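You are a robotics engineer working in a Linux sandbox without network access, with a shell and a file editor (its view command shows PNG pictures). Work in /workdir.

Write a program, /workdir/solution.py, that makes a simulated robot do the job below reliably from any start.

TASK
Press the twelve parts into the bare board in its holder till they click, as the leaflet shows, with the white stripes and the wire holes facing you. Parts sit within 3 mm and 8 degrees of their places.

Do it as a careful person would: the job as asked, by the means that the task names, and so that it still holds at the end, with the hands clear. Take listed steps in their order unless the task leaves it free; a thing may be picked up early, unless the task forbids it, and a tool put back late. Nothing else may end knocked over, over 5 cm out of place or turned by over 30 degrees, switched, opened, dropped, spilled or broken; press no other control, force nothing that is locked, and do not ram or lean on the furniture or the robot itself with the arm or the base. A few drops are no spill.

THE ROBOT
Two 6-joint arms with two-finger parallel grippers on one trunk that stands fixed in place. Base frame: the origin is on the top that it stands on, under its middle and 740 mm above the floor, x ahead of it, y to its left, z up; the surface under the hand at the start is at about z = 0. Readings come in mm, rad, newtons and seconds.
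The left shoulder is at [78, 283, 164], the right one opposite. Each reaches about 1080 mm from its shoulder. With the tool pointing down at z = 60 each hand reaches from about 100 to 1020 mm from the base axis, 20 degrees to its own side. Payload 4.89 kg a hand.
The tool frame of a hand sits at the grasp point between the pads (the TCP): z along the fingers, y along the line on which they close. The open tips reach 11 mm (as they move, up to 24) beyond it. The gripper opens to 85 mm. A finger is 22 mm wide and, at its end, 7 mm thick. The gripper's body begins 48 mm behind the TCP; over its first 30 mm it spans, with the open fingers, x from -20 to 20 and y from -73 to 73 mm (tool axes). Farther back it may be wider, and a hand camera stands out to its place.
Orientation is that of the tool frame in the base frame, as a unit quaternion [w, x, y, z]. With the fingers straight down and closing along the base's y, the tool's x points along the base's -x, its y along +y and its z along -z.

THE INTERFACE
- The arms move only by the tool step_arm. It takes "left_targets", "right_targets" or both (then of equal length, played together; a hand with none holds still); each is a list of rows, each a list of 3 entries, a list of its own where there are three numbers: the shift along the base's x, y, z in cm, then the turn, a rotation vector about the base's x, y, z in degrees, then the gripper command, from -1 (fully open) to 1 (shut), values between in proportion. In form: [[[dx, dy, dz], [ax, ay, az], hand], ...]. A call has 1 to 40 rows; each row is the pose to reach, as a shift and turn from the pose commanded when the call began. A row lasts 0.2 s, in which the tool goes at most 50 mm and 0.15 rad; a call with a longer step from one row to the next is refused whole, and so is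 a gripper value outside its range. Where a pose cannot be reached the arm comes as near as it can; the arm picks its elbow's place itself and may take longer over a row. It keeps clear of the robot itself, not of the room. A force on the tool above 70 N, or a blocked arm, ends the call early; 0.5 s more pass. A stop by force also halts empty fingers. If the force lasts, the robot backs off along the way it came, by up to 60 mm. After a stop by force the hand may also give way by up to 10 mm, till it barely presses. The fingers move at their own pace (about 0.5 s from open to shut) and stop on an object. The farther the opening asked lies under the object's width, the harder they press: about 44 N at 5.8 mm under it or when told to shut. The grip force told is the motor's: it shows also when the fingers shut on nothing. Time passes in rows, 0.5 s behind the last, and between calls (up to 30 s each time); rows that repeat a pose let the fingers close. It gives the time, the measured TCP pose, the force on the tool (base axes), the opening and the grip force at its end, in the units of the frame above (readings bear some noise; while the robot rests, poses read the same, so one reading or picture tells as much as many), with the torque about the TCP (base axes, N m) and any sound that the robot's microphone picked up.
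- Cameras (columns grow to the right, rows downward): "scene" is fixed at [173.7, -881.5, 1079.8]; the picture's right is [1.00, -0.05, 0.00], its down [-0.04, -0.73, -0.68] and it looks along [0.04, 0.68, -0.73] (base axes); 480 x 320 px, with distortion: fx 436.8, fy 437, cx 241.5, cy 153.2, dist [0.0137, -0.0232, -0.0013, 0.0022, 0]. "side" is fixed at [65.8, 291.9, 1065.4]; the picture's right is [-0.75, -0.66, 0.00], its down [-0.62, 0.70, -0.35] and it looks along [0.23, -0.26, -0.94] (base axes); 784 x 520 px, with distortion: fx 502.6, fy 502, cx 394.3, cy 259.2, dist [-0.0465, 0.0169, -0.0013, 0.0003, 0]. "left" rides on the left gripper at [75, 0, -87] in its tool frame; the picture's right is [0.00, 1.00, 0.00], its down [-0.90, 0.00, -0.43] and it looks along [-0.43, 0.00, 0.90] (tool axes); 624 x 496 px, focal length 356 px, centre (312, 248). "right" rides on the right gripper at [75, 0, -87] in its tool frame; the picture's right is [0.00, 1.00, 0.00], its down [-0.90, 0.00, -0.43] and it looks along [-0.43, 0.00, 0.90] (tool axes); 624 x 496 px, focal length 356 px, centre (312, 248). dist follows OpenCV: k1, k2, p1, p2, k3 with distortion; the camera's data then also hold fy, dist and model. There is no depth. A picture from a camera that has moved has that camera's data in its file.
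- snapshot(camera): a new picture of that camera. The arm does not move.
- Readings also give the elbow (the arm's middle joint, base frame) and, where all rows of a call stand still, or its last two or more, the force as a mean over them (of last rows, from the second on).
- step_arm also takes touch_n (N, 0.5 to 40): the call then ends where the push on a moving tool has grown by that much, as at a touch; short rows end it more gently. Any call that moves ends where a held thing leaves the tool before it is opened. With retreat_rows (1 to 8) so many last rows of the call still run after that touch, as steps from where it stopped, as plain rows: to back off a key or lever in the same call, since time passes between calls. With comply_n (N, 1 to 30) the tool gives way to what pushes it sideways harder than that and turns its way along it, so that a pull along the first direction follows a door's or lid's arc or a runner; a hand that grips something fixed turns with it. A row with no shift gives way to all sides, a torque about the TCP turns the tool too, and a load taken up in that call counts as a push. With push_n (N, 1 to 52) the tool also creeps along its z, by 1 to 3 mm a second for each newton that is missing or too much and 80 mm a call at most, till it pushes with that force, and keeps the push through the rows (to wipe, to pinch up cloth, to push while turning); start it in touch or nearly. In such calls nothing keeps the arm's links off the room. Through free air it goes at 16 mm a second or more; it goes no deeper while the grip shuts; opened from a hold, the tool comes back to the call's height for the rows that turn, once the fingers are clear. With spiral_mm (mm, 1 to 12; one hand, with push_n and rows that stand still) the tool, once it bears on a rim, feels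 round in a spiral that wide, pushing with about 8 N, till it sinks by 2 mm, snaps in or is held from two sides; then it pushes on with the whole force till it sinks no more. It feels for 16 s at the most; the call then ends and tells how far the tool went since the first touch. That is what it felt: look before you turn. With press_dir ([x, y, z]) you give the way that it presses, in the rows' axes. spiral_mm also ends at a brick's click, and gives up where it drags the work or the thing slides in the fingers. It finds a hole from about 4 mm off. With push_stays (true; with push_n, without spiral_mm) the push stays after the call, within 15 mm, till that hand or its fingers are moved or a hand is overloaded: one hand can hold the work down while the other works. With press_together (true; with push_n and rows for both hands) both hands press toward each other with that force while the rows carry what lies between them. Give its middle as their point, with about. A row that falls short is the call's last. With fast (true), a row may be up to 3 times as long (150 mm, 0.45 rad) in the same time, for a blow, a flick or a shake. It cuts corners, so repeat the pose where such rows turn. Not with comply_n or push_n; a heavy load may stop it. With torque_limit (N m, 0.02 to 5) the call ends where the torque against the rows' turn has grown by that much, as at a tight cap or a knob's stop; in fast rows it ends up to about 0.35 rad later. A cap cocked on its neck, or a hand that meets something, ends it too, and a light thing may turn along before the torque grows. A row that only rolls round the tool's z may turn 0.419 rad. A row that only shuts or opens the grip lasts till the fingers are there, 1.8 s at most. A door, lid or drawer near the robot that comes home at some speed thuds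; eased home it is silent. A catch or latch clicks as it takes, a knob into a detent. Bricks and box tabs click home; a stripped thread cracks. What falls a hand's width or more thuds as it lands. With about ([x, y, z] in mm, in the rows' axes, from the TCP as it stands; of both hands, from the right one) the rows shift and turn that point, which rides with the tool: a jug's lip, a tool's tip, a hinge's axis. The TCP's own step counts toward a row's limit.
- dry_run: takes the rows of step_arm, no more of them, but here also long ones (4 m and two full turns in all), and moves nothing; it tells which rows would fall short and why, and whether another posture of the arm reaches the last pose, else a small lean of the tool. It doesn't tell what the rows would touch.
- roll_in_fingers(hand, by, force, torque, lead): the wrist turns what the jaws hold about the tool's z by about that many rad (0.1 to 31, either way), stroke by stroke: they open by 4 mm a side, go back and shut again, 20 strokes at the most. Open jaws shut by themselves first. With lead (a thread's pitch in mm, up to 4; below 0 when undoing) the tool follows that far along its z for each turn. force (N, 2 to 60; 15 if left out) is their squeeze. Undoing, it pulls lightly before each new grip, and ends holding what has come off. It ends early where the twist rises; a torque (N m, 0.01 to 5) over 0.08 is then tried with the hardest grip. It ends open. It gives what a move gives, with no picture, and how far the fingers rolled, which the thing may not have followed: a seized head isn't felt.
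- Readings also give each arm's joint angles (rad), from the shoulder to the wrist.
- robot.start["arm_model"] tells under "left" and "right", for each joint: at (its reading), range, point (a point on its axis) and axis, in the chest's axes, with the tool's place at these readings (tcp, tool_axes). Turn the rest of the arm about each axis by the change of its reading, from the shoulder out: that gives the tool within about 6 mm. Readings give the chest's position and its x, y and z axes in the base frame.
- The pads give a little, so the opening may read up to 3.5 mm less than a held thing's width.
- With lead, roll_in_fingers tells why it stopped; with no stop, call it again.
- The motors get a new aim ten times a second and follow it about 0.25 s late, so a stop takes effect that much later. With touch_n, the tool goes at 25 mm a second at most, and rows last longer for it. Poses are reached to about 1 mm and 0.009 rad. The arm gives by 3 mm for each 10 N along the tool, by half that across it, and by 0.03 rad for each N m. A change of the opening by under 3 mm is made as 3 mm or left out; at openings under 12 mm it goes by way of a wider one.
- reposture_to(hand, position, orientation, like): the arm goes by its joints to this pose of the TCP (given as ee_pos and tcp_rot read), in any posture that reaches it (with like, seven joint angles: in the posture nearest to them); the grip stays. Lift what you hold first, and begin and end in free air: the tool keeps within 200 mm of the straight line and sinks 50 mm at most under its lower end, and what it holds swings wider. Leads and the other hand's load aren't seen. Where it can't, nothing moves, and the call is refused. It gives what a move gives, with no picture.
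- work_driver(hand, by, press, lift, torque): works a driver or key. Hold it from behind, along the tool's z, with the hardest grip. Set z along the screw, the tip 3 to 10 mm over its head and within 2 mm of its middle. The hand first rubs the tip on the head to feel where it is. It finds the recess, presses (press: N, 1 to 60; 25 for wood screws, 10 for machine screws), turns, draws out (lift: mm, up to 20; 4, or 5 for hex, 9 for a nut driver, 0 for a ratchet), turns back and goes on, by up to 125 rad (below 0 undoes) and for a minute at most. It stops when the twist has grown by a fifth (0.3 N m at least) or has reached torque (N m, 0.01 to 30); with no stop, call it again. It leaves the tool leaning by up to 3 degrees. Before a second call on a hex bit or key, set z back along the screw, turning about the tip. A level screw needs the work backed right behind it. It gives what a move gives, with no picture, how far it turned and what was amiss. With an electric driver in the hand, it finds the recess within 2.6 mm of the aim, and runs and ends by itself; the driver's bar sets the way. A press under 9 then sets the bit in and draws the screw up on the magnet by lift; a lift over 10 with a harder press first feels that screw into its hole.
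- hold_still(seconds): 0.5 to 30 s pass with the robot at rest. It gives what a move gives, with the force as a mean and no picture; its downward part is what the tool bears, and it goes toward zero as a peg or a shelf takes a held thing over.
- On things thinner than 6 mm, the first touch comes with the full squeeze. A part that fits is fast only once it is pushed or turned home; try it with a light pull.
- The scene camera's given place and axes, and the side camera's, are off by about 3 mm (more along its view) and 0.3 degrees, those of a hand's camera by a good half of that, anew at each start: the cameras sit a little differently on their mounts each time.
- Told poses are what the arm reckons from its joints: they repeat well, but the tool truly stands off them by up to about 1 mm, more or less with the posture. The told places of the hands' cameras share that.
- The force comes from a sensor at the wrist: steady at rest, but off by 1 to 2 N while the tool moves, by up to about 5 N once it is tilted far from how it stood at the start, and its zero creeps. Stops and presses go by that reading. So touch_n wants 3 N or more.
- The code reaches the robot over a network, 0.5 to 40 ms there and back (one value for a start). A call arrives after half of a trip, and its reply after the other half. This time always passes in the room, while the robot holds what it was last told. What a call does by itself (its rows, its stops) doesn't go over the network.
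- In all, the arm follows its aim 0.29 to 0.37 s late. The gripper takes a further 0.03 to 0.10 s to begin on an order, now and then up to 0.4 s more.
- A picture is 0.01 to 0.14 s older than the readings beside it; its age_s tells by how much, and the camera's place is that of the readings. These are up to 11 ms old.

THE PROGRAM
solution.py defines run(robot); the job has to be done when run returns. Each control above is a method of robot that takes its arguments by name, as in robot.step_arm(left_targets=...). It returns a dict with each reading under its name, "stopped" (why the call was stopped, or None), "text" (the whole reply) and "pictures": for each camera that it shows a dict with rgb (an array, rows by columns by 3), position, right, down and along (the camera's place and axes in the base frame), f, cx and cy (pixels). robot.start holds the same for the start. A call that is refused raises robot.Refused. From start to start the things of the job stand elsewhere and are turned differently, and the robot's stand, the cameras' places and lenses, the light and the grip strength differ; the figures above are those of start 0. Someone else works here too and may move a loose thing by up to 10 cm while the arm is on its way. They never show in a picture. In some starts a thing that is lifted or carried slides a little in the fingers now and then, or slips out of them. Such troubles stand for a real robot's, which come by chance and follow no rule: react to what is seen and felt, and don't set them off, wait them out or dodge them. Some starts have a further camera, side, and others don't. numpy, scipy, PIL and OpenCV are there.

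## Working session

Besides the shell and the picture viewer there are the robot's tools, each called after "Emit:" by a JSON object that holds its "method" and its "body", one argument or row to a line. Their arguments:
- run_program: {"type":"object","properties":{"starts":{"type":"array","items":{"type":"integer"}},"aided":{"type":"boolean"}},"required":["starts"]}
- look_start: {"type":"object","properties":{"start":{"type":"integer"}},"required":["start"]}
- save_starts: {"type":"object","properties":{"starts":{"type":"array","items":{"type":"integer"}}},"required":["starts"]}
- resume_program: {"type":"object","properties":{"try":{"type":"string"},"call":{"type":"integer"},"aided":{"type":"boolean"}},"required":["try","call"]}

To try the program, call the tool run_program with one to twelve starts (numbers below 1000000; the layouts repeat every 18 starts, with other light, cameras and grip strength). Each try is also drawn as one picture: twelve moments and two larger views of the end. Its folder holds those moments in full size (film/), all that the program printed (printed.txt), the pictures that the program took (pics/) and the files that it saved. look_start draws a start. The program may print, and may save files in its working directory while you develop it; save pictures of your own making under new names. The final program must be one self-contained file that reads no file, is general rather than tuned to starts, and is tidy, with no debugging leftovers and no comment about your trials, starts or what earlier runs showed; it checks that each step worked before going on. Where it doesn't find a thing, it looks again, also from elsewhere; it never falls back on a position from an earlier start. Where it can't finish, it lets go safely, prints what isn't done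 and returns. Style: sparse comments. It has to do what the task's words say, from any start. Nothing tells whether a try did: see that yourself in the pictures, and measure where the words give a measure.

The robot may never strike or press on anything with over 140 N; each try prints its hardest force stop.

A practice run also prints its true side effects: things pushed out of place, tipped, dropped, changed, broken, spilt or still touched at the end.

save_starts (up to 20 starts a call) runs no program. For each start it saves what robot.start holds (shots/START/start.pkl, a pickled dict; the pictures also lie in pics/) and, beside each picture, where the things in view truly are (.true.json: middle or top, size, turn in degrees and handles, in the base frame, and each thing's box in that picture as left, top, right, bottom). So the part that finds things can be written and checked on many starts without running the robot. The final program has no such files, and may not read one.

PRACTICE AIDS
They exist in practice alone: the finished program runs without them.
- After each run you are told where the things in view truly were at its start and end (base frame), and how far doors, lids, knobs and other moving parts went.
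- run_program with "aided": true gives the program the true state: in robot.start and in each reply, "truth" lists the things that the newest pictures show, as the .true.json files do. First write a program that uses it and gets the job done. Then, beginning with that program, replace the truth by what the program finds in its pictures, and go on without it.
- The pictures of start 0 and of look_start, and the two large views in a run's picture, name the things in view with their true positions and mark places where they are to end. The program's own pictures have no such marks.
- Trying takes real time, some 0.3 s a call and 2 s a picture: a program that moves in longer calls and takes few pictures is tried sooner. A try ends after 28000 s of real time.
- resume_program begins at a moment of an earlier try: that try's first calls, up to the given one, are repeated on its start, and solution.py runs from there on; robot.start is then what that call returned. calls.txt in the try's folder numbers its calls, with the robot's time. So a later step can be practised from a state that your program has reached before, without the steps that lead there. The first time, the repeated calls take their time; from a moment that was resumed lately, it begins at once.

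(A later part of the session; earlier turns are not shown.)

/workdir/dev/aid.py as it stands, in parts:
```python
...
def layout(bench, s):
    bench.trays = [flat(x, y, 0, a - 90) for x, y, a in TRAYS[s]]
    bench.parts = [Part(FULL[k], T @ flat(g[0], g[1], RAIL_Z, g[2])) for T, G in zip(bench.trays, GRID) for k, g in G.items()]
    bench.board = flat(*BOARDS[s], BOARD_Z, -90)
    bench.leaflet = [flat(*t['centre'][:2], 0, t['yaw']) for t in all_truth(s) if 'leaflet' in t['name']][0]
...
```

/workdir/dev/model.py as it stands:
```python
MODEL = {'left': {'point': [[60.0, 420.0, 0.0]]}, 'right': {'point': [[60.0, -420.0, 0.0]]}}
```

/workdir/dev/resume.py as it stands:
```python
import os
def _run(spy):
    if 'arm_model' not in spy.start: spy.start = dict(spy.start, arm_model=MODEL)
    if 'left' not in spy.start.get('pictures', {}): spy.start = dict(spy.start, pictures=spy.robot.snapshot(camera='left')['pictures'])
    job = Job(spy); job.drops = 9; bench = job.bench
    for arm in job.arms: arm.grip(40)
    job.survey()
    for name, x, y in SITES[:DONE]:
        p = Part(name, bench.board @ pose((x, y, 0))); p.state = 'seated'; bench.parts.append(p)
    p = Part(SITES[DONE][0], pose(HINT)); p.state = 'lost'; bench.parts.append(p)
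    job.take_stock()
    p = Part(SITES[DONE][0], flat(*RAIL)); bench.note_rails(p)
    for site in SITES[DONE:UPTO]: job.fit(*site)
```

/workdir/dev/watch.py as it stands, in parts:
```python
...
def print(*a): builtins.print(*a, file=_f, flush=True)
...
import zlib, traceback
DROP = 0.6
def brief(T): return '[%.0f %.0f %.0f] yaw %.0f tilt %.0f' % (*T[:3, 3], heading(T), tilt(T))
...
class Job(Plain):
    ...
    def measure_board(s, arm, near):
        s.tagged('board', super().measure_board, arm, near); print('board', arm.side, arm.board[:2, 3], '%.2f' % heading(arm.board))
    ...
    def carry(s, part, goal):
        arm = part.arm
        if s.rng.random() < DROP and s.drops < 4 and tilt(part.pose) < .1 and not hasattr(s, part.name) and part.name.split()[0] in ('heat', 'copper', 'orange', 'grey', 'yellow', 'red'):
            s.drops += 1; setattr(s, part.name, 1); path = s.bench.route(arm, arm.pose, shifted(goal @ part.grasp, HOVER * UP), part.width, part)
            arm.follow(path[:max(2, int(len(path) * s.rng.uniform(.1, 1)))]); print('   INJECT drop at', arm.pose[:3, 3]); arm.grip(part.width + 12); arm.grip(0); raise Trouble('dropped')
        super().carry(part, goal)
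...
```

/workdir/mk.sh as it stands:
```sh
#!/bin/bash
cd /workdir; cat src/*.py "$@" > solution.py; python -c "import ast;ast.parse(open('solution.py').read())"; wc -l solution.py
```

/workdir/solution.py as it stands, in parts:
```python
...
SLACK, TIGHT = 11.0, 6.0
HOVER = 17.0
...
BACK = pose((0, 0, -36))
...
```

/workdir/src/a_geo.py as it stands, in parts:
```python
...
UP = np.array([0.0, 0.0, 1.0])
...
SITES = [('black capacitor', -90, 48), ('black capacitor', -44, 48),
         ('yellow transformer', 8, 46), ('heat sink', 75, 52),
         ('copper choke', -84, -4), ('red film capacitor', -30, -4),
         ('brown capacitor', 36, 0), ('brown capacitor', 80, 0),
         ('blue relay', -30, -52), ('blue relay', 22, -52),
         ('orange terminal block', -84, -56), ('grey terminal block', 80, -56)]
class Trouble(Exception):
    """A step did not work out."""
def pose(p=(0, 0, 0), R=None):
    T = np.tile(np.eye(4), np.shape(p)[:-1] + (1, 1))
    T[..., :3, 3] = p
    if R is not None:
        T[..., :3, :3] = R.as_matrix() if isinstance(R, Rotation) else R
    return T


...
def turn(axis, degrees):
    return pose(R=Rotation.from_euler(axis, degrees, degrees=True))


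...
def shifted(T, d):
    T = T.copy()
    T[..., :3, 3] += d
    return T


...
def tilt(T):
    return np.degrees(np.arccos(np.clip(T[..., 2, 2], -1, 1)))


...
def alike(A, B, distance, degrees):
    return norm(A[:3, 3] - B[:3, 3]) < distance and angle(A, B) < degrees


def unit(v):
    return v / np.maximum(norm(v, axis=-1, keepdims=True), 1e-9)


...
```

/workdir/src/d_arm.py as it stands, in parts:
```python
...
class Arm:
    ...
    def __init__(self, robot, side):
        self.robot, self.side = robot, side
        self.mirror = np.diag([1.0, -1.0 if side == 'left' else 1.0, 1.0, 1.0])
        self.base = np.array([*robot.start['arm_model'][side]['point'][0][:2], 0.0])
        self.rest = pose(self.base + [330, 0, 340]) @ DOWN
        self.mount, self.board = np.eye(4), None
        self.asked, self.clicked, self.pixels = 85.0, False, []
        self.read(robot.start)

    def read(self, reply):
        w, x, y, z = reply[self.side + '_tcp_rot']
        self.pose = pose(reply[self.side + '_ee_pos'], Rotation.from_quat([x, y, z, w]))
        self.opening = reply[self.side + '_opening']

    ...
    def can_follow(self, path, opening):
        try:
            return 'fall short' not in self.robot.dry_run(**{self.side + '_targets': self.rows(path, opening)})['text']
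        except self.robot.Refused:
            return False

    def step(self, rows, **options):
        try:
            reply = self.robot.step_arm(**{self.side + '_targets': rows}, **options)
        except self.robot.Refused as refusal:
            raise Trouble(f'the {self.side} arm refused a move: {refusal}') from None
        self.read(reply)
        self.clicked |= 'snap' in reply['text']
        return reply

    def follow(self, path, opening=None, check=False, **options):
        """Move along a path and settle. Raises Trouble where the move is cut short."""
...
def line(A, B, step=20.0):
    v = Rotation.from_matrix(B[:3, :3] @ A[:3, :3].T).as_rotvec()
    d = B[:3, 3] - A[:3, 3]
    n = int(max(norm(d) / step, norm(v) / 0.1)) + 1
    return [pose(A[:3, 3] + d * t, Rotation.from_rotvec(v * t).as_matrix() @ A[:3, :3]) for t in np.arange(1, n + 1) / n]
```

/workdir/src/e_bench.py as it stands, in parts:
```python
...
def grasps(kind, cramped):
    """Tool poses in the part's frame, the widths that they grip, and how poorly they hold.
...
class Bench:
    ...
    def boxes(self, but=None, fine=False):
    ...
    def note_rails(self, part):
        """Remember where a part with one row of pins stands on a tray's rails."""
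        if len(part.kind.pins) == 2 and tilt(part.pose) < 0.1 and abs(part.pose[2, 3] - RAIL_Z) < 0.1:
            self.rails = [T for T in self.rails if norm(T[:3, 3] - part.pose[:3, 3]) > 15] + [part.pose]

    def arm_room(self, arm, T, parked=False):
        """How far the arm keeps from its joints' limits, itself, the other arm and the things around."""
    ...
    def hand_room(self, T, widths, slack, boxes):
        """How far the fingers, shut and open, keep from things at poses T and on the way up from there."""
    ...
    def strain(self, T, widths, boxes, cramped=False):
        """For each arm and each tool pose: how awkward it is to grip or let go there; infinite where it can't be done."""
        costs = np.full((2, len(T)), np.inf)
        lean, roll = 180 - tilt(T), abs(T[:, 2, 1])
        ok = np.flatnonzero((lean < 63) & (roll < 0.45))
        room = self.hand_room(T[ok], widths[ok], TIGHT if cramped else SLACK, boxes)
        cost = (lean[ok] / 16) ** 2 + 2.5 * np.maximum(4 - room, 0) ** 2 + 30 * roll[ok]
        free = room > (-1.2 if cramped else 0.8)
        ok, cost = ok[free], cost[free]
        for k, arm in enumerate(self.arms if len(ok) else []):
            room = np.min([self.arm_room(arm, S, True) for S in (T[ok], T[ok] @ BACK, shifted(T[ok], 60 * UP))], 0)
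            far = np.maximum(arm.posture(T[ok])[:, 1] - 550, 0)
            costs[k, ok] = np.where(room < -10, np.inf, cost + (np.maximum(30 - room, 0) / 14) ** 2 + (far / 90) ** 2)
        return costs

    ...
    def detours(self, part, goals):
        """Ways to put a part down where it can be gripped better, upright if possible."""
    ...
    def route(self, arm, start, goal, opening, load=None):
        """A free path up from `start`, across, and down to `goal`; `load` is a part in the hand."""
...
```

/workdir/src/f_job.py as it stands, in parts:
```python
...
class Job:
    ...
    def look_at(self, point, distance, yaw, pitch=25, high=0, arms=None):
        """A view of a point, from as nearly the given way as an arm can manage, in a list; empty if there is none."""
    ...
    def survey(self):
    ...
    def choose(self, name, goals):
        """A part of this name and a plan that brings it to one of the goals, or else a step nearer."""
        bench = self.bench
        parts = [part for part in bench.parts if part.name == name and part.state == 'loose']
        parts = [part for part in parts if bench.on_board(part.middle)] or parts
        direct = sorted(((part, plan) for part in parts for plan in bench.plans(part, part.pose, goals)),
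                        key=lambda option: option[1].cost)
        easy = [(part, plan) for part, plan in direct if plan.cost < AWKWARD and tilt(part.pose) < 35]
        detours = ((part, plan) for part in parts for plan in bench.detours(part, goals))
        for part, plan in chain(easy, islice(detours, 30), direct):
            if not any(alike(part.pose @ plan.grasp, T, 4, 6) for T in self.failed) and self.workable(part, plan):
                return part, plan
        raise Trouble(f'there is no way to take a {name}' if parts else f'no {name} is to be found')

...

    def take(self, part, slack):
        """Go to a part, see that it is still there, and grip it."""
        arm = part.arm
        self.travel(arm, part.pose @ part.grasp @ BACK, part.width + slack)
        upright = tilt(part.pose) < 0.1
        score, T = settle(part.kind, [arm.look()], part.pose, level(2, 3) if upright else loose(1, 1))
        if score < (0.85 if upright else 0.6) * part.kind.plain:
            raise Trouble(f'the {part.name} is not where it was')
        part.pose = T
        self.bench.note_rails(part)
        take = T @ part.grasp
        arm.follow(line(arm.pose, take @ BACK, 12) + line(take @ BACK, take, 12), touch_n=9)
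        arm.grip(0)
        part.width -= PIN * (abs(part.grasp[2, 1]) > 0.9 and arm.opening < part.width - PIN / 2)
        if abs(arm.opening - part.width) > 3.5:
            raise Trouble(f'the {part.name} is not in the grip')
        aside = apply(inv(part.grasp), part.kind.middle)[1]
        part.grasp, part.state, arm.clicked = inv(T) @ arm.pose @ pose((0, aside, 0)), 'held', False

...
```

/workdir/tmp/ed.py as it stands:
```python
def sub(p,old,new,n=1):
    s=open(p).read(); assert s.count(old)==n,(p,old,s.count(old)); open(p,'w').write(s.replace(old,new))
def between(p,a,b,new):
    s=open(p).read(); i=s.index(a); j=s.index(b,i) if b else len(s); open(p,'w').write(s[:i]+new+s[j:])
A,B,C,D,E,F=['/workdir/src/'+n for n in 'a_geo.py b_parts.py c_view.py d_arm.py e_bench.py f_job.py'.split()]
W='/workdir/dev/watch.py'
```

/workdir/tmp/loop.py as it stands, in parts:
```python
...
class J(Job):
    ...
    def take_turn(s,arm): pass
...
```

```bash
cd /workdir && python - <<'E'
exec(open('/workdir/tmp/ed.py').read())
sub(W,"('heat', 'copper', 'orange', 'grey', 'yellow', 'red')","('brown', 'blue', 'orange', 'grey', 'red')")
sub(W,"DROP = 0.6","DROP = 0.8")
sub(W,"arm.follow(path[:max(2, int(len(path) * s.rng.uniform(.1, 1)))]);","tray = min(s.bench.trays, key=lambda T: norm(T[:3, 3] - part.middle)); d = unit((tray[:3, 3] - part.middle) * [1, 1, 0]) * 30 + np.r_[s.rng.normal(size=2) * 12, 0]; up = shifted(arm.pose, 38 * UP); arm.follow(line(arm.pose, up) + line(up, shifted(up, d)));")
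E
./mk.sh dev/aid.py dev/watch.py; (OMP_NUM_THREADS=1 nohup python tmp/loop.py 200 500 > tmp/l2.txt 2>&1 &)
```

```text
1545 solution.py
```

Emit:
{"method": "run_program", "body": {
  "starts": [73,76,80,87],
  "aided": true
}}

```text
start 73: the program ran to its end; ended at 1792 s after 893 calls; force stops 0; side effects: none; picture: runs/025_start73/film.png
truly, at the start (base frame, mm): black capacitor middle [204.0, 300.0, 31.0], turned -72.0 degrees; black capacitor middle [281.0, -449.0, 31.0], turned 169.0 degrees; yellow transformer middle [245.0, 171.0, 27.0], turned 18.0 degrees; heat sink middle [307.0, -316.0, 28.0], turned -101.0 degrees; copper choke middle [173.0, 148.0, 26.0], turned -72.0 degrees; red film capacitor middle [233.0, -301.0, 19.0], turned -11.0 degrees; brown capacitor middle [152.0, 212.0, 23.0], turned 18.0 degrees; brown capacitor middle [294.0, -383.0, 23.0], turned -101.0 degrees; blue relay middle [225.0, 235.0, 21.0], turned -72.0 degrees; blue relay middle [206.0, -434.0, 21.0], turned -101.0 degrees; orange terminal block middle [132.0, 277.0, 20.0], turned -72.0 degrees; grey terminal block middle [220.0, -368.0, 20.0], turned -101.0 degrees; leaflet middle [574.0, -151.0, 133.0], turned -83.0 degrees
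truly, at the end (base frame, mm): black capacitor middle [358.0, -36.0, 50.0], turned -90.0 degrees; black capacitor middle [358.0, 10.0, 50.0], turned -90.0 degrees; yellow transformer middle [356.0, -88.0, 46.0], turned -90.0 degrees; heat sink middle [362.0, -155.0, 47.0], turned -90.0 degrees; copper choke middle [306.0, 4.0, 45.0], turned -90.0 degrees; red film capacitor middle [306.0, -50.0, 38.0], turned 90.0 degrees; brown capacitor middle [310.0, -160.0, 42.0], turned -89.0 degrees; brown capacitor middle [310.0, -116.0, 42.0], turned -90.0 degrees; blue relay middle [258.0, -50.0, 40.0], turned -89.0 degrees; blue relay middle [258.0, -102.0, 40.0], turned 90.0 degrees; orange terminal block middle [254.0, 4.0, 39.0], turned -90.0 degrees; grey terminal block middle [254.0, -160.0, 39.0], turned -90.0 degrees; right parts tray middle [257.0, -375.0, 6.0], turned -101.0 degrees; leaflet middle [574.0, -151.0, 133.0], turned -83.0 degrees; left parts tray middle [189.0, 224.0, 6.0], turned -72.0 degrees

start 76: the program ran to its end; ended at 2019 s after 1024 calls; force stops 0; side effects: none; picture: runs/025_start76/film.png
truly, at the start (base frame, mm): black capacitor middle [362.0, 409.0, 31.0], turned -104.0 degrees; black capacitor middle [340.0, -367.0, 31.0], turned -158.0 degrees; yellow transformer middle [330.0, 277.0, 27.0], turned -14.0 degrees; heat sink middle [289.0, -241.0, 28.0], turned -68.0 degrees; copper choke middle [256.0, 296.0, 26.0], turned -104.0 degrees; red film capacitor middle [219.0, -270.0, 19.0], turned 22.0 degrees; brown capacitor middle [272.0, 362.0, 23.0], turned -14.0 degrees; brown capacitor middle [315.0, -304.0, 23.0], turned -68.0 degrees; blue relay middle [346.0, 343.0, 21.0], turned -104.0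 degrees; blue relay middle [270.0, -396.0, 21.0], turned -68.0 degrees; orange terminal block middle [289.0, 428.0, 20.0], turned -104.0 degrees; grey terminal block middle [244.0, -333.0, 20.0], turned -68.0 degrees; leaflet middle [560.0, 71.0, 133.0], turned -97.0 degrees; left parts tray middle [309.0, 352.0, 6.0], turned -104.0 degrees
truly, at the end (base frame, mm): black capacitor middle [358.0, 110.0, 50.0], turned -90.0 degrees; black capacitor middle [358.0, 64.0, 50.0], turned -90.0 degrees; yellow transformer middle [356.0, 12.0, 46.0], turned -90.0 degrees; heat sink middle [362.0, -55.0, 47.0], turned -90.0 degrees; copper choke middle [306.0, 104.0, 45.0], turned -89.0 degrees; red film capacitor middle [306.0, 50.0, 38.0], turned 90.0 degrees; brown capacitor middle [310.0, -60.0, 42.0], turned -90.0 degrees; brown capacitor middle [310.0, -16.0, 42.0], turned -90.0 degrees; blue relay middle [258.0, -2.0, 40.0], turned -90.0 degrees; blue relay middle [258.0, 50.0, 40.0], turned -90.0 degrees; orange terminal block middle [254.0, 104.0, 39.0], turned -89.0 degrees; grey terminal block middle [254.0, -60.0, 39.0], turned -90.0 degrees; left parts tray middle [309.0, 352.0, 6.0], turned -104.0 degrees; right parts tray middle [280.0, -318.0, 6.0], turned -68.0 degrees

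start 80: the program ran to its end; ended at 1484 s after 743 calls; force stops 0; side effects: none; picture: runs/025_start80/film.png
truly, at the start (base frame, mm): black capacitor middle [309.0, 402.0, 31.0], turned -65.0 degrees; black capacitor middle [376.0, -338.0, 31.0], turned -168.0 degrees; yellow transformer middle [366.0, 278.0, 27.0], turned 25.0 degrees; heat sink middle [348.0, -205.0, 28.0], turned -78.0 degrees; copper choke middle [297.0, 246.0, 26.0], turned -65.0 degrees; red film capacitor middle [274.0, -221.0, 19.0], turned 12.0 degrees; brown capacitor middle [269.0, 308.0, 23.0], turned 25.0 degrees; brown capacitor middle [362.0, -272.0, 23.0], turned -78.0 degrees; blue relay middle [338.0, 340.0, 21.0], turned -65.0 degrees; blue relay middle [302.0, -354.0, 21.0], turned -78.0 degrees; orange terminal block middle [240.0, 370.0, 20.0], turned -65.0 degrees; grey terminal block middle [288.0, -287.0, 20.0], turned -78.0 degrees; leaflet middle [577.0, 1.0, 133.0], turned -91.0 degrees; left parts tray middle [303.0, 324.0, 6.0], turned -65.0 degrees; right parts tray middle [325.0, -280.0, 6.0], turned -78.0 degrees
truly, at the end (base frame, mm): black capacitor middle [358.0, 64.0, 50.0], turned -90.0 degrees; black capacitor middle [358.0, 110.0, 50.0], turned -90.0 degrees; yellow transformer middle [356.0, 12.0, 46.0], turned -89.0 degrees; heat sink middle [362.0, -55.0, 47.0], turned -89.0 degrees; copper choke middle [306.0, 104.0, 45.0], turned -90.0 degrees; red film capacitor middle [306.0, 50.0, 38.0], turned 90.0 degrees; brown capacitor middle [310.0, -16.0, 42.0], turned -90.0 degrees; brown capacitor middle [310.0, -60.0, 42.0], turned -89.0 degrees; blue relay middle [258.0, 50.0, 40.0], turned -90.0 degrees;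 blue relay middle [258.0, -2.0, 40.0], turned -90.0 degrees; orange terminal block middle [254.0, 104.0, 39.0], turned -90.0 degrees; grey terminal block middle [254.0, -60.0, 39.0], turned -90.0 degrees; left parts tray middle [303.0, 324.0, 6.0], turned -65.0 degrees; right parts tray middle [325.0, -280.0, 6.0], turned -78.0 degrees

start 87: the program ran to its end; ended at 1606 s after 879 calls; force stops 0; side effects: none; picture: runs/025_start87/film.png
truly, at the start (base frame, mm): black capacitor middle [305.0, 421.0, 31.0], turned -95.0 degrees; black capacitor middle [360.0, -387.0, 31.0], turned 176.0 degrees; yellow transformer middle [294.0, 286.0, 27.0], turned -5.0 degrees; heat sink middle [370.0, -251.0, 28.0], turned -94.0 degrees; copper choke middle [218.0, 292.0, 26.0], turned -95.0 degrees; red film capacitor middle [294.0, -245.0, 19.0], turned -4.0 degrees; brown capacitor middle [223.0, 360.0, 23.0], turned -5.0 degrees; brown capacitor middle [365.0, -319.0, 23.0], turned -94.0 degrees; blue relay middle [299.0, 354.0, 21.0], turned -95.0 degrees; blue relay middle [284.0, -381.0, 21.0], turned -94.0 degrees; orange terminal block middle [229.0, 428.0, 20.0], turned -95.0 degrees; grey terminal block middle [289.0, -313.0, 20.0], turned -94.0 degrees; leaflet middle [577.0, -57.0, 133.0], turned -81.0 degrees; left parts tray middle [261.0, 357.0, 6.0], turned -95.0 degrees; right parts tray middle [327.0, -316.0, 6.0], turned -94.0 degrees
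truly, at the end (base frame, mm): black capacitor middle [358.0, 110.0, 50.0], turned -89.0 degrees; black capacitor middle [358.0, 64.0, 50.0], turned -90.0 degrees; yellow transformer middle [356.0, 12.0, 46.0], turned -90.0 degrees; heat sink middle [362.0, -55.0, 47.0], turned -90.0 degrees; copper choke middle [306.0, 104.0, 45.0], turned -91.0 degrees; red film capacitor middle [306.0, 50.0, 38.0], turned 90.0 degrees; brown capacitor middle [310.0, -60.0, 42.0], turned -89.0 degrees; brown capacitor middle [310.0, -16.0, 42.0], turned -90.0 degrees; blue relay middle [142.0, 327.0, 8.0], turned -27.0 degrees; blue relay middle [258.0, 50.0, 40.0], turned -90.0 degrees; orange terminal block middle [229.0, 428.0, 20.0], turned -95.0 degrees; grey terminal block middle [289.0, -313.0, 20.0], turned -94.0 degrees; right parts tray middle [327.0, -316.0, 6.0], turned -94.0 degrees; left parts tray middle [261.0, 357.0, 6.0], turned -95.0 degrees
```

```bash
cd /workdir; for s in 87 73 76 80; do echo "#### $s"; grep -E "^==.*DETOUR|INJECT|exam|hunt|^the |^there|Stopped" runs/025_start$s/dev.txt | sed 's/  */ /g; s/ cpu.*//' | cut -c1-120; done; wc -l tmp/l2.txt; grep -v " ok " tmp/l2.txt
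```

```text
#### 87
 INJECT drop at [ 294.3 -274.4 90.4]
 hunt red film capacitor [[294.0, -274.0, 66.0]]
 exam True 0.74 v7 [296 -272 10] yaw 175 tilt 63 err [-0.4 0. -0. ] yaw 0.2 tilt 0.5 call 276
== red film capacitor right w 27+11 lean 13>50 cost 34.0 DETOUR [294 -245 11] yaw -5 tilt 0 call 278 t 535
 exam True 0.72 v7 [294 -243 11] yaw -5 tilt 0 err [-0. -0.8 -0.3] yaw -0.4 tilt 0.0 call 319
 INJECT drop at [281.2 344.3 88.2]
 hunt blue relay [[279.0, 344.0, 68.0]]
 exam True 0.72 v7 [147 337 7] yaw -27 tilt 91 err [-0.3 -1.1 1.4] yaw 0.4 tilt -0.8 call 493
there is no way to take a blue relay
 hunt blue relay [[142.0, 328.0, 7.0]]
 exam True 0.72 v7 [147 337 7] yaw -27 tilt 91 err [-0.5 -0.9 1.4] yaw 0.4 tilt -1.0 call 635
there is no way to take a blue relay
 hunt blue relay [[142.0, 328.0, 7.0]]
 exam True 0.71 v7 [147 337 7] yaw -27 tilt 91 err [-0.3 -0.9 1.4] yaw 0.5 tilt -0.8 call 756
there is no way to take a blue relay
 hunt blue relay [[142.0, 328.0, 7.0]]
 exam True 0.71 v7 [147 337 7] yaw -27 tilt 91 err [-0.4 -1.2 1.5] yaw 0.4 tilt -1.4 call 877
Stopped: the blue relay cannot be fitted. Not fitted: blue relay, orange terminal block, grey terminal block
#### 73
 INJECT drop at [ 226.8 -339.1 88.1]
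 hunt red film capacitor [[225.0, -346.0, 66.0]]
 exam True 0.70 v7 [308 -349 10] yaw 77 tilt 91 err [0.5 0.6 0.7] yaw 0.3 tilt -1.1 call 265
== red film capacitor right w 27+6 lean 41>50 cost 61.6 DETOUR [280 -449 11] yaw -12 tilt 0 call 267 t 519
 exam True 0.76 v7 [279 -449 11] yaw -12 tilt 0 err [ 0.6 0.3 -0.4] yaw -0.8 tilt 0.0 call 307
 INJECT drop at [177.6 228.4 89.8]
 hunt brown capacitor [[176.0, 231.0, 71.0]]
 exam True 0.61 v7 [183 214 12] yaw 25 tilt 89 err [0.4 0. 0.6] yaw 0.2 tilt 0.6 call 418
== brown capacitor right w 18+6 lean 40>50 cost 29.9 DETOUR [307 -316 11] yaw -101 tilt 0 call 438 t 877
 exam True 0.54 v7 [308 -316 12] yaw -102 tilt 0 err [ 0.3 0.5 -0.4] yaw 0.2 tilt -0.0 call 477
 INJECT drop at [ 226.2 -423.7 89.8]
 hunt blue relay [[218.0, -422.0, 69.0]]
 exam True 0.73 v7 [274 -304 12] yaw -3 tilt 91 err [0.7 0.7 0.1] yaw -0.4 tilt -1.1 call 606
== blue relay right w 29+11 lean 9>10 cost 39.2 DETOUR [460 -470 8] yaw 0 tilt 90 call 608 t 1213
 exam True 0.69 v7 [460 -469 8] yaw -1 tilt 91 err [0.1 0.5 0.2] yaw -0.4 tilt -0.9 call 647
== blue relay right w 29+11 lean 41>50 cost 25.9 DETOUR [380 -640 4] yaw 0 tilt 0 call 649 t 1299
 exam True 0.74 v7 [379 -638 4] yaw -180 tilt 0 err [ 0.7 0.4 -0.1] yaw -0.1 tilt 0.0 call 688
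 INJECT drop at [148.5 273.2 91. ]
 hunt orange terminal block [[147.0, 279.0, 67.0]]
 exam True 0.57 v7 [152 281 10] yaw -70 tilt 91 err [ 0.4 -0.6 0.8] yaw -0.7 tilt -1.4 call 810
== orange terminal block left w 20+6 lean 61>30 cost 37.9 DETOUR [152 213 11] yaw 18 tilt 0 call 812 t 1631
 exam True 0.65 v7 [151 213 10] yaw 20 tilt 0 err [ 1.1 -0.3 0.8] yaw -0.5 tilt -0.0 call 855
#### 76
the copper choke is not where it was
 exam True 0.50 v7 [287 286 8] yaw 70 tilt 0 err [-0.9 0.9 0.9] yaw -0.0 tilt 0.0 call 234
 INJECT drop at [ 229.4 -280.5 90.5]
 hunt red film capacitor [[227.0, -282.0, 67.0]]
 exam True 0.64 v7 [235 -304 25] yaw 18 tilt 179 err [ 0.4 -0.5 -0.1] yaw -0.8 tilt 0.7 call 350
== red film capacitor right w 13+6 lean 51>40 cost 47.7 DETOUR [414 -254 14] yaw 90 tilt 90 call 352 t 663
 exam True 0.61 v7 [414 -255 13] yaw 32 tilt 90 err [ 0.1 -0.3 0.8] yaw -76.6 tilt 0.3 call 389
== red film capacitor right w 13+11 lean 50>40 cost 21.9 DETOUR [289 -241 11] yaw -68 tilt 0 call 391 t 746
 exam True 0.75 v7 [289 -240 11] yaw -67 tilt 0 err [-0.1 -0.8 -0.5] yaw -0.8 tilt 0.0 call 428
 INJECT drop at [303.4 373.2 88.7]
 hunt brown capacitor [[300.0, 374.0, 71.0]]
 exam True 0.57 v7 [301 357 13] yaw -10 tilt 90 err [-0.4 0.9 0.4] yaw 0.0 tilt 0.1 call 561
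== brown capacitor left w 18+6 lean 50>40 cost 33.0 DETOUR [289 -241 11] yaw -68 tilt 0 call 563 t 1080
 exam True 0.54 v7 [290 -240 12] yaw -83 tilt 0 err [-0.5 -0.7 -0.4] yaw 0.1 tilt -0.0 call 606
 INJECT drop at [332.1 356.6 89.4]
 hunt blue relay [[332.0, 357.0, 68.0]]
 exam True 0.74 v7 [329 447 16] yaw -89 tilt 93 err [-1.1 0.3 0.7] yaw -0.1 tilt 0.8 call 720
== blue relay left w 29+6 lean 16>10 cost 15.4 DETOUR [460 510 8] yaw 0 tilt 90 call 745 t 1478
 exam True 0.69 v7 [459 509 7] yaw 0 tilt 91 err [-0.2 0.6 1.1] yaw -0.0 tilt -1.2 call 786
== blue relay left w 29+11 lean 31>60 cost 28.8 DETOUR [460 500 4] yaw 45 tilt 0 call 788 t 1551
 exam True 0.71 v7 [460 501 4] yaw 45 tilt 0 err [-0.6 -0.3 0.7] yaw 1.4 tilt -0.0 call 829
 INJECT drop at [292.9 407.2 91.3]
 hunt orange terminal block [[288.0, 407.0, 68.0]]
 exam True 0.61 v7 [288 305 11] yaw -22 tilt 91 err [-1. -0.5 0.4] yaw 0.4 tilt -1.1 call 939
== orange terminal block left w 20+6 lean 61>30 cost 34.7 DETOUR [363 409 11] yaw 76 tilt 0 call 941 t 1842
 exam True 0.67 v7 [364 409 11] yaw 75 tilt 0 err [-0.4 0.4 0.6] yaw 0.3 tilt 0.0 call 984
#### 80
 INJECT drop at [ 321.7 -302. 89.6]
 hunt brown capacitor [[322.0, -302.0, 70.0]]
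 exam True 0.48 v7 [309 -310 14] yaw -44 tilt 90 err [-0.5 0.2 -0.9] yaw -0.0 tilt 0.2 call 282
== brown capacitor right w 32+6 lean 4>0 cost 28.5 DETOUR [468 -452 9] yaw -45 tilt 90 call 307 t 627
 exam True 0.58 v7 [468 -451 9] yaw -46 tilt 89 err [ 0.4 0.4 -0. ] yaw 0.1 tilt 1.0 call 344
== brown capacitor right w 18+11 lean 39>50 cost 25.5 DETOUR [376 -339 11] yaw -169 tilt 0 call 346 t 688
 exam True 0.55 v7 [376 -340 12] yaw -168 tilt 0 err [-0.3 0.5 -0.6] yaw 0.2 tilt 0.0 call 383
 INJECT drop at [308.2 324.8 89.7]
 exam True 0.75 v7 [308 325 8] yaw -66 tilt 0 err [ 0.1 -0.5 0.5] yaw 1.4 tilt 0.0 call 484
 INJECT drop at [265.9 340. 89.7]
 hunt orange terminal block [[264.0, 346.0, 68.0]]
 exam True 0.56 v7 [263 344 13] yaw 173 tilt 91 err [ 0.3 -0.4 0.8] yaw 65.5 tilt -0.9 call 622
== orange terminal block left w 14+11 lean 11>10 cost 22.1 DETOUR [454 374 10] yaw -0 tilt 90 call 624 t 1228
 exam True 0.57 v7 [453 373 9] yaw 6 tilt 89 err [ 0.5 -0.5 0.9] yaw 37.8 tilt 0.5 call 661
== orange terminal block left w 14+11 lean 49>40 cost 25.9 DETOUR [362 -273 11] yaw -78 tilt 0 call 663 t 1311
 exam True 0.69 v7 [362 -272 12] yaw -78 tilt 0 err [ 0.2 0. -0.5] yaw 0.0 tilt -0.0 call 706
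265 tmp/l2.txt
430 L 2 n 8 blue r z 30.0 [277.  26.  44.] 180 NONE 7s
```

```bash
cd /workdir && grep -n "" runs/025_start87/dev.txt | sed -n '/\[147 337 7\]/,$p' | cut -c1-170 | head -30; grep -c dry runs/025_start87/dev.txt; cat > tmp/p87.py <<'E'
exec(open('/workdir/tmp/loop.py').read().split("if __name__")[0])
j=J(); b=j.bench; layout(b,15)
for name,x,y in SITES[:9]:
    ps=[p for p in b.parts if p.name==name and p.state=='loose']
    p=min(ps,key=lambda p:p.pose[1,3]); b.note_rails(p); p.pose=b.board@pose((x,y,0)); p.state='seated'
name,x,y=SITES[9]
site=b.board@pose((x,y,0)); goals=[site,site@turn('z',180)]
p=[p for p in b.parts if p.name==name and p.state=='loose'][0]
p.pose=pose((147,337,7))@turn('z',-27)@turn('x',91); print(p.middle)
for cr in (False,True):
    G,W,weak=grasps(p.kind,cr); T=p.pose@G; boxes=b.boxes(p,cr)
    ok=(180-tilt(T)<63)&(abs(T[:,2,1])<.45); print(cr,len(G),ok.sum())
    room=b.hand_room(T[ok],W[ok],TIGHT if cr else SLACK,boxes); print(' hand',(room>(-1.2 if cr else .8)).sum())
    T2=T[ok][room>(-1.2 if cr else .8)]; W2=W[ok][room>(-1.2 if cr else .8)]
    for arm in j.arms:
        r=np.array([b.arm_room(arm,S,True) for S in (T2,T2@BACK,shifted(T2,60*UP))]); i=np.argsort(-r.min(0))[:3]
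        print('  ',arm.side,[(r[:,k].round(),W2[k],T2[k,:3,2].round(2)) for k in i])
for plan in islice(b.detours(p,goals),30):
    arm, take, put = plan.arm, p.pose @ plan.grasp, plan.goal @ plan.grasp
    p.arm, p.grasp, p.width = arm, plan.grasp, plan.width
    there = b.route(arm, arm.pose, take @ BACK, plan.width + plan.slack)
    on = b.route(arm, shifted(take, 10 * UP), shifted(put, HOVER * UP), plan.width, p)
    print('%.0f'%plan.cost, arm.side, plan.width, plan.goal[:3,3].round(), round(tilt(plan.goal)), 'lean',round(180-tilt(take)),round(180-tilt(put)), bool(there), bool(on))
E
OMP_NUM_THREADS=1 python tmp/p87.py
```

```text
71:     exam True 0.72 v7 [147 337 7] yaw -27 tilt 91 err [-0.3 -1.1  1.4] yaw 0.4 tilt -0.8 call 493
72:stock 12 {} call 493 t 969
73:   STOCK blue relay [147 337 7] yaw -27 tilt 91 err [-0.3 -1.1  1.4] yaw 0.4 tilt -0.8
74:== blue relay right w 29+11 lean 10>10 cost 3.4  call 497 t 985 cpu 0
75:   pre s 0.77 d [-0.2  0.5  0. ] a 0.5 err [ 0.4 -0.7  0.2] yaw -0.5 tilt 0.0 open 28.8
76:   hover s 0.71 d [ 1.6 -0.3 -3.8] a 0.1 err [-0.6 -1.1  0.7] yaw -0.1 tilt -0.3
77:   press SNAP 4 [-0.   0.5 -1.4]
78:   seat True s 0.81 d [ 0.1  0.3 -0. ] a 0.2 err [-0.1 -0.3  0.2] yaw -0.0 tilt 0.0
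79:   dry left hand would fall short: row 11, 12, 13, 14, 15 (row 11: the arm would meet the robot's body; short by 24.0 mm and 0.0 rad; ano
80:   dry left hand would fall short: row 12, 13, 14, 15, 16 (row 12: the arm would meet the robot's body; short by 26.0 mm and 0.0 rad; ano
81:   dry left hand would fall short: row 12, 13, 14, 15, 16, 17 (row 12: the arm would meet the robot's body; short by 26.0 mm and 0.0 rad;
82:   dry left hand would fall short: row 12, 13, 14, 15, 16 (row 12: the arm would meet the robot's body; short by 26.0 mm and 0.0 rad; ano
83:   dry left hand would fall short: row 12, 13, 14, 15, 16, 17, 18 (row 12: the arm would meet the robot's body; short by 26.0 mm and 0.0 
84:   dry left hand would fall short: row 12, 13, 14, 15, 16, 17 (row 12: the arm would meet the robot's body; short by 26.0 mm and 0.0 rad;
85:   dry left hand would fall short: row 12, 13, 14, 15, 16, 17, 18, 19, 20, 21, 22, 23, 24, 25, 26, 27 (row 12: the arm would meet the rob
86:   dry left hand would fall short: row 15, 16, 17, 18, 19 (row 15: the arm would meet the robot's body; short by 26.0 mm and 0.0 rad; ano
87:   dry left hand would fall short: row 14, 15, 16, 17, 18 (row 14: the arm would meet the robot's body; short by 26.0 mm and 0.0 rad; ano
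88:   dry left hand would fall short: row 15, 16, 17, 18, 19 (row 15: the arm would meet the robot's body; short by 26.0 mm and 0.0 rad; ano
89:   dry left hand would fall short: row 14, 15, 16, 17, 18 (row 14: the arm would meet the robot's body; short by 26.0 mm and 0.0 rad; ano
90:   dry left hand would fall short: row 14, 15, 16, 17, 18, 19 (row 14: the arm would meet the robot's body; short by 26.0 mm and 0.0 rad;
91:   dry left hand would fall short: row 15, 16, 17, 18 (row 15: the arm would meet the robot's body; short by 26.0 mm and 0.0 rad; another
92:   dry left hand would fall short: row 15, 16, 17, 18, 19 (row 15: the arm would meet the robot's body; short by 26.0 mm and 0.0 rad; ano
93:   dry left hand would fall short: row 14, 15, 16, 17, 18 (row 14: the arm would meet the robot's body; short by 26.0 mm and 0.0 rad; ano
94:   dry left hand would fall short: row 14, 15, 16, 17, 18, 19, 20, 21 (row 14: the arm would meet the robot's body; short by 26.0 mm and 
95:   dry left hand would fall short: row 15, 16, 17, 18, 19, 20 (row 15: the arm would meet the robot's body; short by 26.0 mm and 0.0 rad;
96:   dry left hand would fall short: row 14, 15, 16, 17, 18, 19 (row 14: the arm would meet the robot's body; short by 26.0 mm and 0.0 rad;
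97:   dry left hand would fall short: row 12, 13, 14, 15, 16, 17, 18 (row 12: the arm would meet the robot's body; short by 25.0 mm and 0.0 
98:   dry left hand would fall short: row 15, 16, 17, 18 (row 15: the arm would meet the robot's body; short by 26.0 mm and 0.0 rad; another
99:   dry left hand would fall short: row 12, 13, 14, 15, 16 (row 12: the arm would meet the robot's body; short by 24.0 mm and 0.0 rad; ano
100:   dry left hand would fall short: row 12, 13, 14, 15, 16 (row 12: the arm would meet the robot's body; short by 17.0 mm and 0.0 rad; ano
100
[142.55 328.27   6.83]
False 958 196
 hand 49
   left [(array([-18.,   3., -16.]), np.float64(29.0), array([ 0.3 ,  0.58, -0.75])), (array([-18.,   3., -16.]), np.float64(29.0), array([ 0.3 ,  0.58, -0.75])), (array([-47.,  -8., -23.]), np.float64(29.0), array([ 0.23,  0.46, -0.86]))]
   right [(array([-56., -58., -58.]), np.float64(29.0), array([-0.29, -0.56, -0.78])), (array([-55., -58., -58.]), np.float64(29.0), array([-0.29, -0.56, -0.78])), (array([-55., -58., -60.]), np.float64(29.0), array([-0.22, -0.43, -0.87]))]
True 46878 7752
 hand 2062
   left [(array([20., 15., 19.]), np.float64(28.5), array([-0.57,  0.3 , -0.77])), (array([19., 16., 15.]), np.float64(28.5), array([-0.57,  0.3 , -0.77])), (array([19., 14., 15.]), np.float64(28.5), array([-0.57,  0.3 , -0.77]))]
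   right [(array([-26., -22., -50.]), np.float64(28.5), array([-0.57,  0.3 , -0.77])), (array([-27., -23., -51.]), np.float64(28.5), array([-0.57,  0.3 , -0.77])), (array([-29., -24., -53.]), np.float64(28.5), array([-0.57,  0.3 , -0.77]))]
36 left 29.0 [420. 260.   4.] 0 lean 61 30 True True
38 left 29.0 [420. 260.   4.] 0 lean 61 30 True True
37 left 29.0 [460. 420.   4.] 0 lean 61 30 True True
38 left 29.0 [460. 420.   4.] 0 lean 61 30 True True
39 left 29.0 [460. 420.   4.] 0 lean 61 30 True True
40 left 29.0 [420. 260.   4.] 0 lean 51 40 True True
40 left 29.0 [420. 260.   4.] 0 lean 51 40 True True
39 left 29.0 [420. 580.   4.] 0 lean 61 30 True True
41 left 29.0 [460. 420.   4.] 0 lean 51 40 True True
41 left 29.0 [460. 420.   4.] 0 lean 51 40 True True
41 left 29.0 [460. 420.   4.] 0 lean 51 40 True True
42 left 29.0 [420. 260.   4.] 0 lean 51 40 True True
42 left 29.0 [460. 420.   4.] 0 lean 51 40 True True
42 left 29.0 [460. 420.   4.] 0 lean 51 40 True True
44 left 29.0 [460. 420.   4.] 0 lean 51 40 True True
47 left 29.0 [420. 580.   4.] 0 lean 51 40 True True
47 left 29.0 [420. 580.   4.] 0 lean 51 40 True True
49 left 29.0 [420. 580.   4.] 0 lean 61 30 True True
54 left 29.0 [420. 260.   4.] 0 lean 51 40 True True
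80 left 29.0 [420. 260.   4.] 0 lean 61 30 True True
83 left 29.0 [420. 260.   4.] 0 lean 61 30 True True
44 left 29.0 [413. 253.   8.] 90 lean 51 50 True True
44 left 29.0 [420. 250.   8.] 90 lean 51 50 True True
46 left 29.0 [427. 267.   8.] 90 lean 51 50 True True
46 left 29.0 [420. 250.   8.] 90 lean 51 50 True True
46 left 29.0 [413. 253.   8.] 90 lean 51 50 True True
48 left 29.0 [420. 270.   8.] 90 lean 51 50 True True
51 left 29.0 [410. 260.   8.] 90 lean 51 50 True True
55 left 29.0 [420. 270.   8.] 90 lean 61 60 True True
82 left 28.5 [410. 260.   8.] 90 lean 30 30 True True
```

```bash
cd /workdir && python - <<'E'
exec(open('/workdir/tmp/ed.py').read())
sub(D,"self.asked, self.clicked, self.pixels = 85.0, False, []","self.asked, self.clicked, self.pixels, self.refused = 85.0, False, [], []")
sub(D,"""    def step(self, rows, **options):""","""    def shuns(self, T):
        \"\"\"Which of the poses T are like one that a dry run has refused.\"\"\"
        return sum((norm(T[..., :3, 3] - R[:3, 3], axis=-1) < 15) & ((T[..., :3, :3] * R[:3, :3]).sum((-1, -2)) > 2.98)
                   for R in self.refused) > 0

    def step(self, rows, **options):""")
sub(E,"costs[k, ok] = np.where(room < -10, np.inf, cost + (np.maximum(30 - room, 0) / 14) ** 2 + (far / 90) ** 2)",
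"""awkward = cost + (np.maximum(30 - room, 0) / 14) ** 2 + (far / 90) ** 2
            costs[k, ok] = np.where((room < -10) | arm.shuns(T[ok]), np.inf, awkward)""")
between(F,"        detours = ((part, plan)","    def take(self",'''        detours = ((part, plan) for part in parts for plan in bench.detours(part, goals) if self.untried(part, plan))
        for part, plan in chain(easy, islice(detours, 60), direct):
            if self.untried(part, plan) and self.workable(part, plan):
                return part, plan
        raise Trouble(f'there is no way to take a {name}' if parts else f'no {name} is to be found')

    def untried(self, part, plan):
        grip = part.pose @ plan.grasp
        return not plan.arm.shuns(grip) and not any(alike(grip, T, 4, 6) for T in self.failed)

    def workable(self, part, plan):
        arm, take, put, opening = plan.arm, part.pose @ plan.grasp, plan.goal @ plan.grasp, plan.width + SLACK
        part.arm, part.grasp, part.width = arm, plan.grasp, plan.width
        self.take_turn(arm)
        there = self.bench.route(arm, arm.pose, take @ BACK, plan.width + plan.slack)
        on = self.bench.route(arm, shifted(take, 10 * UP), shifted(put, HOVER * UP), plan.width, part)
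        if not (there and on):
            return False
        taking, putting = [*there[::len(there) // 12 + 1], take @ BACK, take], [*on[::len(on) // 24 + 1], put]
        if arm.can_follow(taking + putting, opening):
            return True
        if arm.opening > opening + 5:
            arm.grip(opening)  # a dry run reckons with the fingers as they stand
            if arm.can_follow(taking + putting, opening):
                return True
        if not arm.can_follow(taking + putting[:2], opening):
            arm.refused.append(take)
        return False

''')
E
cat > dev/cfg.py <<'E'
DONE, UPTO, HINT, RAIL = 9, 10, (142, 328, 7), (229, 428, 11, -95)
E
sed -i 's/^DROP = .*/DROP = 0.0/' dev/watch.py; ./mk.sh dev/aid.py dev/watch.py dev/model.py dev/cfg.py dev/resume.py; sed -n 510,520p runs/025_start87/calls.txt
```

```text
1576 solution.py
510 1006.4 s step_arm
511 1013.3 s step_arm
512 1014.8 s step_arm
513 1016.7 s step_arm
514 1016.7 s snapshot
515 1022.1 s dry_run
516 1027.8 s step_arm
517 1027.9 s dry_run
518 1029.4 s step_arm
519 1029.4 s dry_run
520 1029.5 s dry_run
```

Emit:
{"method": "resume_program", "body": {
  "try": "025_start87",
  "call": 635,
  "aided": true
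}}

```text
start 87: the program crashed; ended at 1304 s after 59 calls; force stops 0; side effects: none; picture: runs/026_start87/film.png
truly, at the start (base frame, mm): black capacitor middle [305.0, 421.0, 31.0], turned -95.0 degrees; black capacitor middle [360.0, -387.0, 31.0], turned 176.0 degrees; yellow transformer middle [294.0, 286.0, 27.0], turned -5.0 degrees; heat sink middle [370.0, -251.0, 28.0], turned -94.0 degrees; copper choke middle [218.0, 292.0, 26.0], turned -95.0 degrees; red film capacitor middle [294.0, -245.0, 19.0], turned -4.0 degrees; brown capacitor middle [223.0, 360.0, 23.0], turned -5.0 degrees; brown capacitor middle [365.0, -319.0, 23.0], turned -94.0 degrees; blue relay middle [299.0, 354.0, 21.0], turned -95.0 degrees; blue relay middle [284.0, -381.0, 21.0], turned -94.0 degrees; orange terminal block middle [229.0, 428.0, 20.0], turned -95.0 degrees; grey terminal block middle [289.0, -313.0, 20.0], turned -94.0 degrees; leaflet middle [577.0, -57.0, 133.0], turned -81.0 degrees; left parts tray middle [261.0, 357.0, 6.0], turned -95.0 degrees; right parts tray middle [327.0, -316.0, 6.0], turned -94.0 degrees
truly, at the end (base frame, mm): black capacitor middle [358.0, 110.0, 50.0], turned -89.0 degrees; black capacitor middle [358.0, 64.0, 50.0], turned -90.0 degrees; yellow transformer middle [356.0, 12.0, 46.0], turned -90.0 degrees; heat sink middle [362.0, -55.0, 47.0], turned -90.0 degrees; copper choke middle [306.0, 104.0, 45.0], turned -91.0 degrees; red film capacitor middle [306.0, 50.0, 38.0], turned 90.0 degrees; brown capacitor middle [310.0, -60.0, 42.0], turned -89.0 degrees; brown capacitor middle [310.0, -16.0, 42.0], turned -90.0 degrees; blue relay middle [142.0, 327.0, 8.0], turned -27.0 degrees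; blue relay middle [258.0, 50.0, 40.0], turned -90.0 degrees; orange terminal block middle [229.0, 428.0, 20.0], turned -95.0 degrees; grey terminal block middle [289.0, -313.0, 20.0], turned -94.0 degrees; leaflet middle [577.0, -57.0, 133.0], turned -81.0 degrees; left parts tray middle [261.0, 357.0, 6.0], turned -95.0 degrees; right parts tray middle [327.0, -316.0, 6.0], turned -94.0 degrees
Traceback (most recent call last):
  File "solution.py", line 1559, in run
    try: _run(spy); print('END', spy.time, 'cpu', time.process_time())
         ~~~~^^^^^
  File "solution.py", line 1570, in _run
    job.survey()
    ~~~~~~~~~~^^
  File "solution.py", line 1160, in survey
    self.measure_board(arm, self.bench.board[:3, 3])
    ~~~~~~~~~~~~~~~~~~^^^^^^^^^^^^^^^^^^^^^^^^^^^^^^
  File "solution.py", line 1521, in measure_board
    s.tagged('board', super().measure_board, arm, near); print('board', arm.side, arm.board[:2, 3], '%.2f' % heading(arm.board))
    ~~~~~~~~^^^^^^^^^^^^^^^^^^^^^^^^^^^^^^^^^^^^^^^^^^^
  File "solution.py", line 1514, in tagged
    try: return f(*a)
                ~^^^^
  File "solution.py", line 1142, in measure_board
    raise Trouble("the board's holes are not to be seen")
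<run_path>.Trouble: the board's holes are not to be seen
```

```bash
cd /workdir && cat runs/026_start87/dev.txt | sed 's/  */ /g' | cut -c1-130; wc -l tmp/l2.txt; grep -v " ok " tmp/l2.txt
```

```text
trays ['[262 357 0] yaw 85 tilt 0', '[328 -315 0] yaw 86 tilt 0'] leaflet [580 -57 0] yaw -81 tilt 0
Traceback (most recent call last):
 File "solution.py", line 1559, in run
 try: _run(spy); print('END', spy.time, 'cpu', time.process_time())
 ~~~~^^^^^
 File "solution.py", line 1570, in _run
 job.survey()
 ~~~~~~~~~~^^
 File "solution.py", line 1160, in survey
 self.measure_board(arm, self.bench.board[:3, 3])
 ~~~~~~~~~~~~~~~~~~^^^^^^^^^^^^^^^^^^^^^^^^^^^^^^
 File "solution.py", line 1521, in measure_board
 s.tagged('board', super().measure_board, arm, near); print('board', arm.side, arm.board[:2, 3], '%.2f' % heading(arm.board))
 ~~~~~~~~^^^^^^^^^^^^^^^^^^^^^^^^^^^^^^^^^^^^^^^^^^^
 File "solution.py", line 1514, in tagged
 try: return f(*a)
 ~^^^^
 File "solution.py", line 1142, in measure_board
 raise Trouble("the board's holes are not to be seen")
<run_path>.Trouble: the board's holes are not to be seen

300 tmp/l2.txt
430 L 2 n 8 blue r z 30.0 [277.  26.  44.] 180 NONE 7s
```

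```bash
cd /workdir && python - <<'E'
import pickle
D=pickle.load(open('/workdir/runs/025_start87/log.pkl','rb'))
open('/workdir/dev/cfg.py','a').write('CAL = %r\n'%{k:[x.tolist() for x in v] for k,v in D['cal'].items()})
s=open('/workdir/dev/resume.py').read()
s=s.replace("    job.survey()\n","""    def measure_board(arm, near):
        job.look_at(near, 215, 0, arms=[arm]); arm.board, arm.mount = map(np.array, CAL[arm.side]); bench.board = arm.board
    job.measure_board = measure_board
    job.survey()
""")
open('/workdir/dev/resume.py','w').write(s)
E
./mk.sh dev/aid.py dev/watch.py dev/model.py dev/cfg.py dev/resume.py
```

```text
1580 solution.py
```

Emit:
{"method": "resume_program", "body": {
  "try": "025_start87",
  "call": 635,
  "aided": true
}}

```text
start 87: the program crashed; ended at 1762 s after 301 calls; force stops 0; side effects: none; picture: runs/027_start87/film.png
truly, at the start (base frame, mm): black capacitor middle [305.0, 421.0, 31.0], turned -95.0 degrees; black capacitor middle [360.0, -387.0, 31.0], turned 176.0 degrees; yellow transformer middle [294.0, 286.0, 27.0], turned -5.0 degrees; heat sink middle [370.0, -251.0, 28.0], turned -94.0 degrees; copper choke middle [218.0, 292.0, 26.0], turned -95.0 degrees; red film capacitor middle [294.0, -245.0, 19.0], turned -4.0 degrees; brown capacitor middle [223.0, 360.0, 23.0], turned -5.0 degrees; brown capacitor middle [365.0, -319.0, 23.0], turned -94.0 degrees; blue relay middle [299.0, 354.0, 21.0], turned -95.0 degrees; blue relay middle [284.0, -381.0, 21.0], turned -94.0 degrees; orange terminal block middle [229.0, 428.0, 20.0], turned -95.0 degrees; grey terminal block middle [289.0, -313.0, 20.0], turned -94.0 degrees; leaflet middle [577.0, -57.0, 133.0], turned -81.0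 degrees; left parts tray middle [261.0, 357.0, 6.0], turned -95.0 degrees; right parts tray middle [327.0, -316.0, 6.0], turned -94.0 degrees
truly, at the end (base frame, mm): black capacitor middle [358.0, 110.0, 50.0], turned -89.0 degrees; black capacitor middle [358.0, 64.0, 50.0], turned -90.0 degrees; yellow transformer middle [356.0, 12.0, 46.0], turned -90.0 degrees; heat sink middle [362.0, -55.0, 47.0], turned -90.0 degrees; copper choke middle [306.0, 104.0, 45.0], turned -91.0 degrees; red film capacitor middle [306.0, 50.0, 38.0], turned 90.0 degrees; brown capacitor middle [310.0, -60.0, 42.0], turned -89.0 degrees; brown capacitor middle [310.0, -16.0, 42.0], turned -90.0 degrees; blue relay middle [141.0, 328.0, 8.0], turned -26.0 degrees; blue relay middle [258.0, 50.0, 40.0], turned -90.0 degrees; grey terminal block middle [289.0, -313.0, 20.0], turned -94.0 degrees; left parts tray middle [261.0, 357.0, 6.0], turned -95.0 degrees; right parts tray middle [327.0, -316.0, 6.0], turned -94.0 degrees
Traceback (most recent call last):
  File "solution.py", line 1559, in run
    try: _run(spy); print('END', spy.time, 'cpu', time.process_time())
         ~~~~^^^^^
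  File "solution.py", line 1580, in _run
    for site in SITES[DONE:UPTO]: job.fit(*site)
                                  ~~~~~~~^^^^^^^
  File "solution.py", line 1416, in fit
    raise Trouble(f'the {name} cannot be fitted')
<run_path>.Trouble: the blue relay cannot be fitted
```

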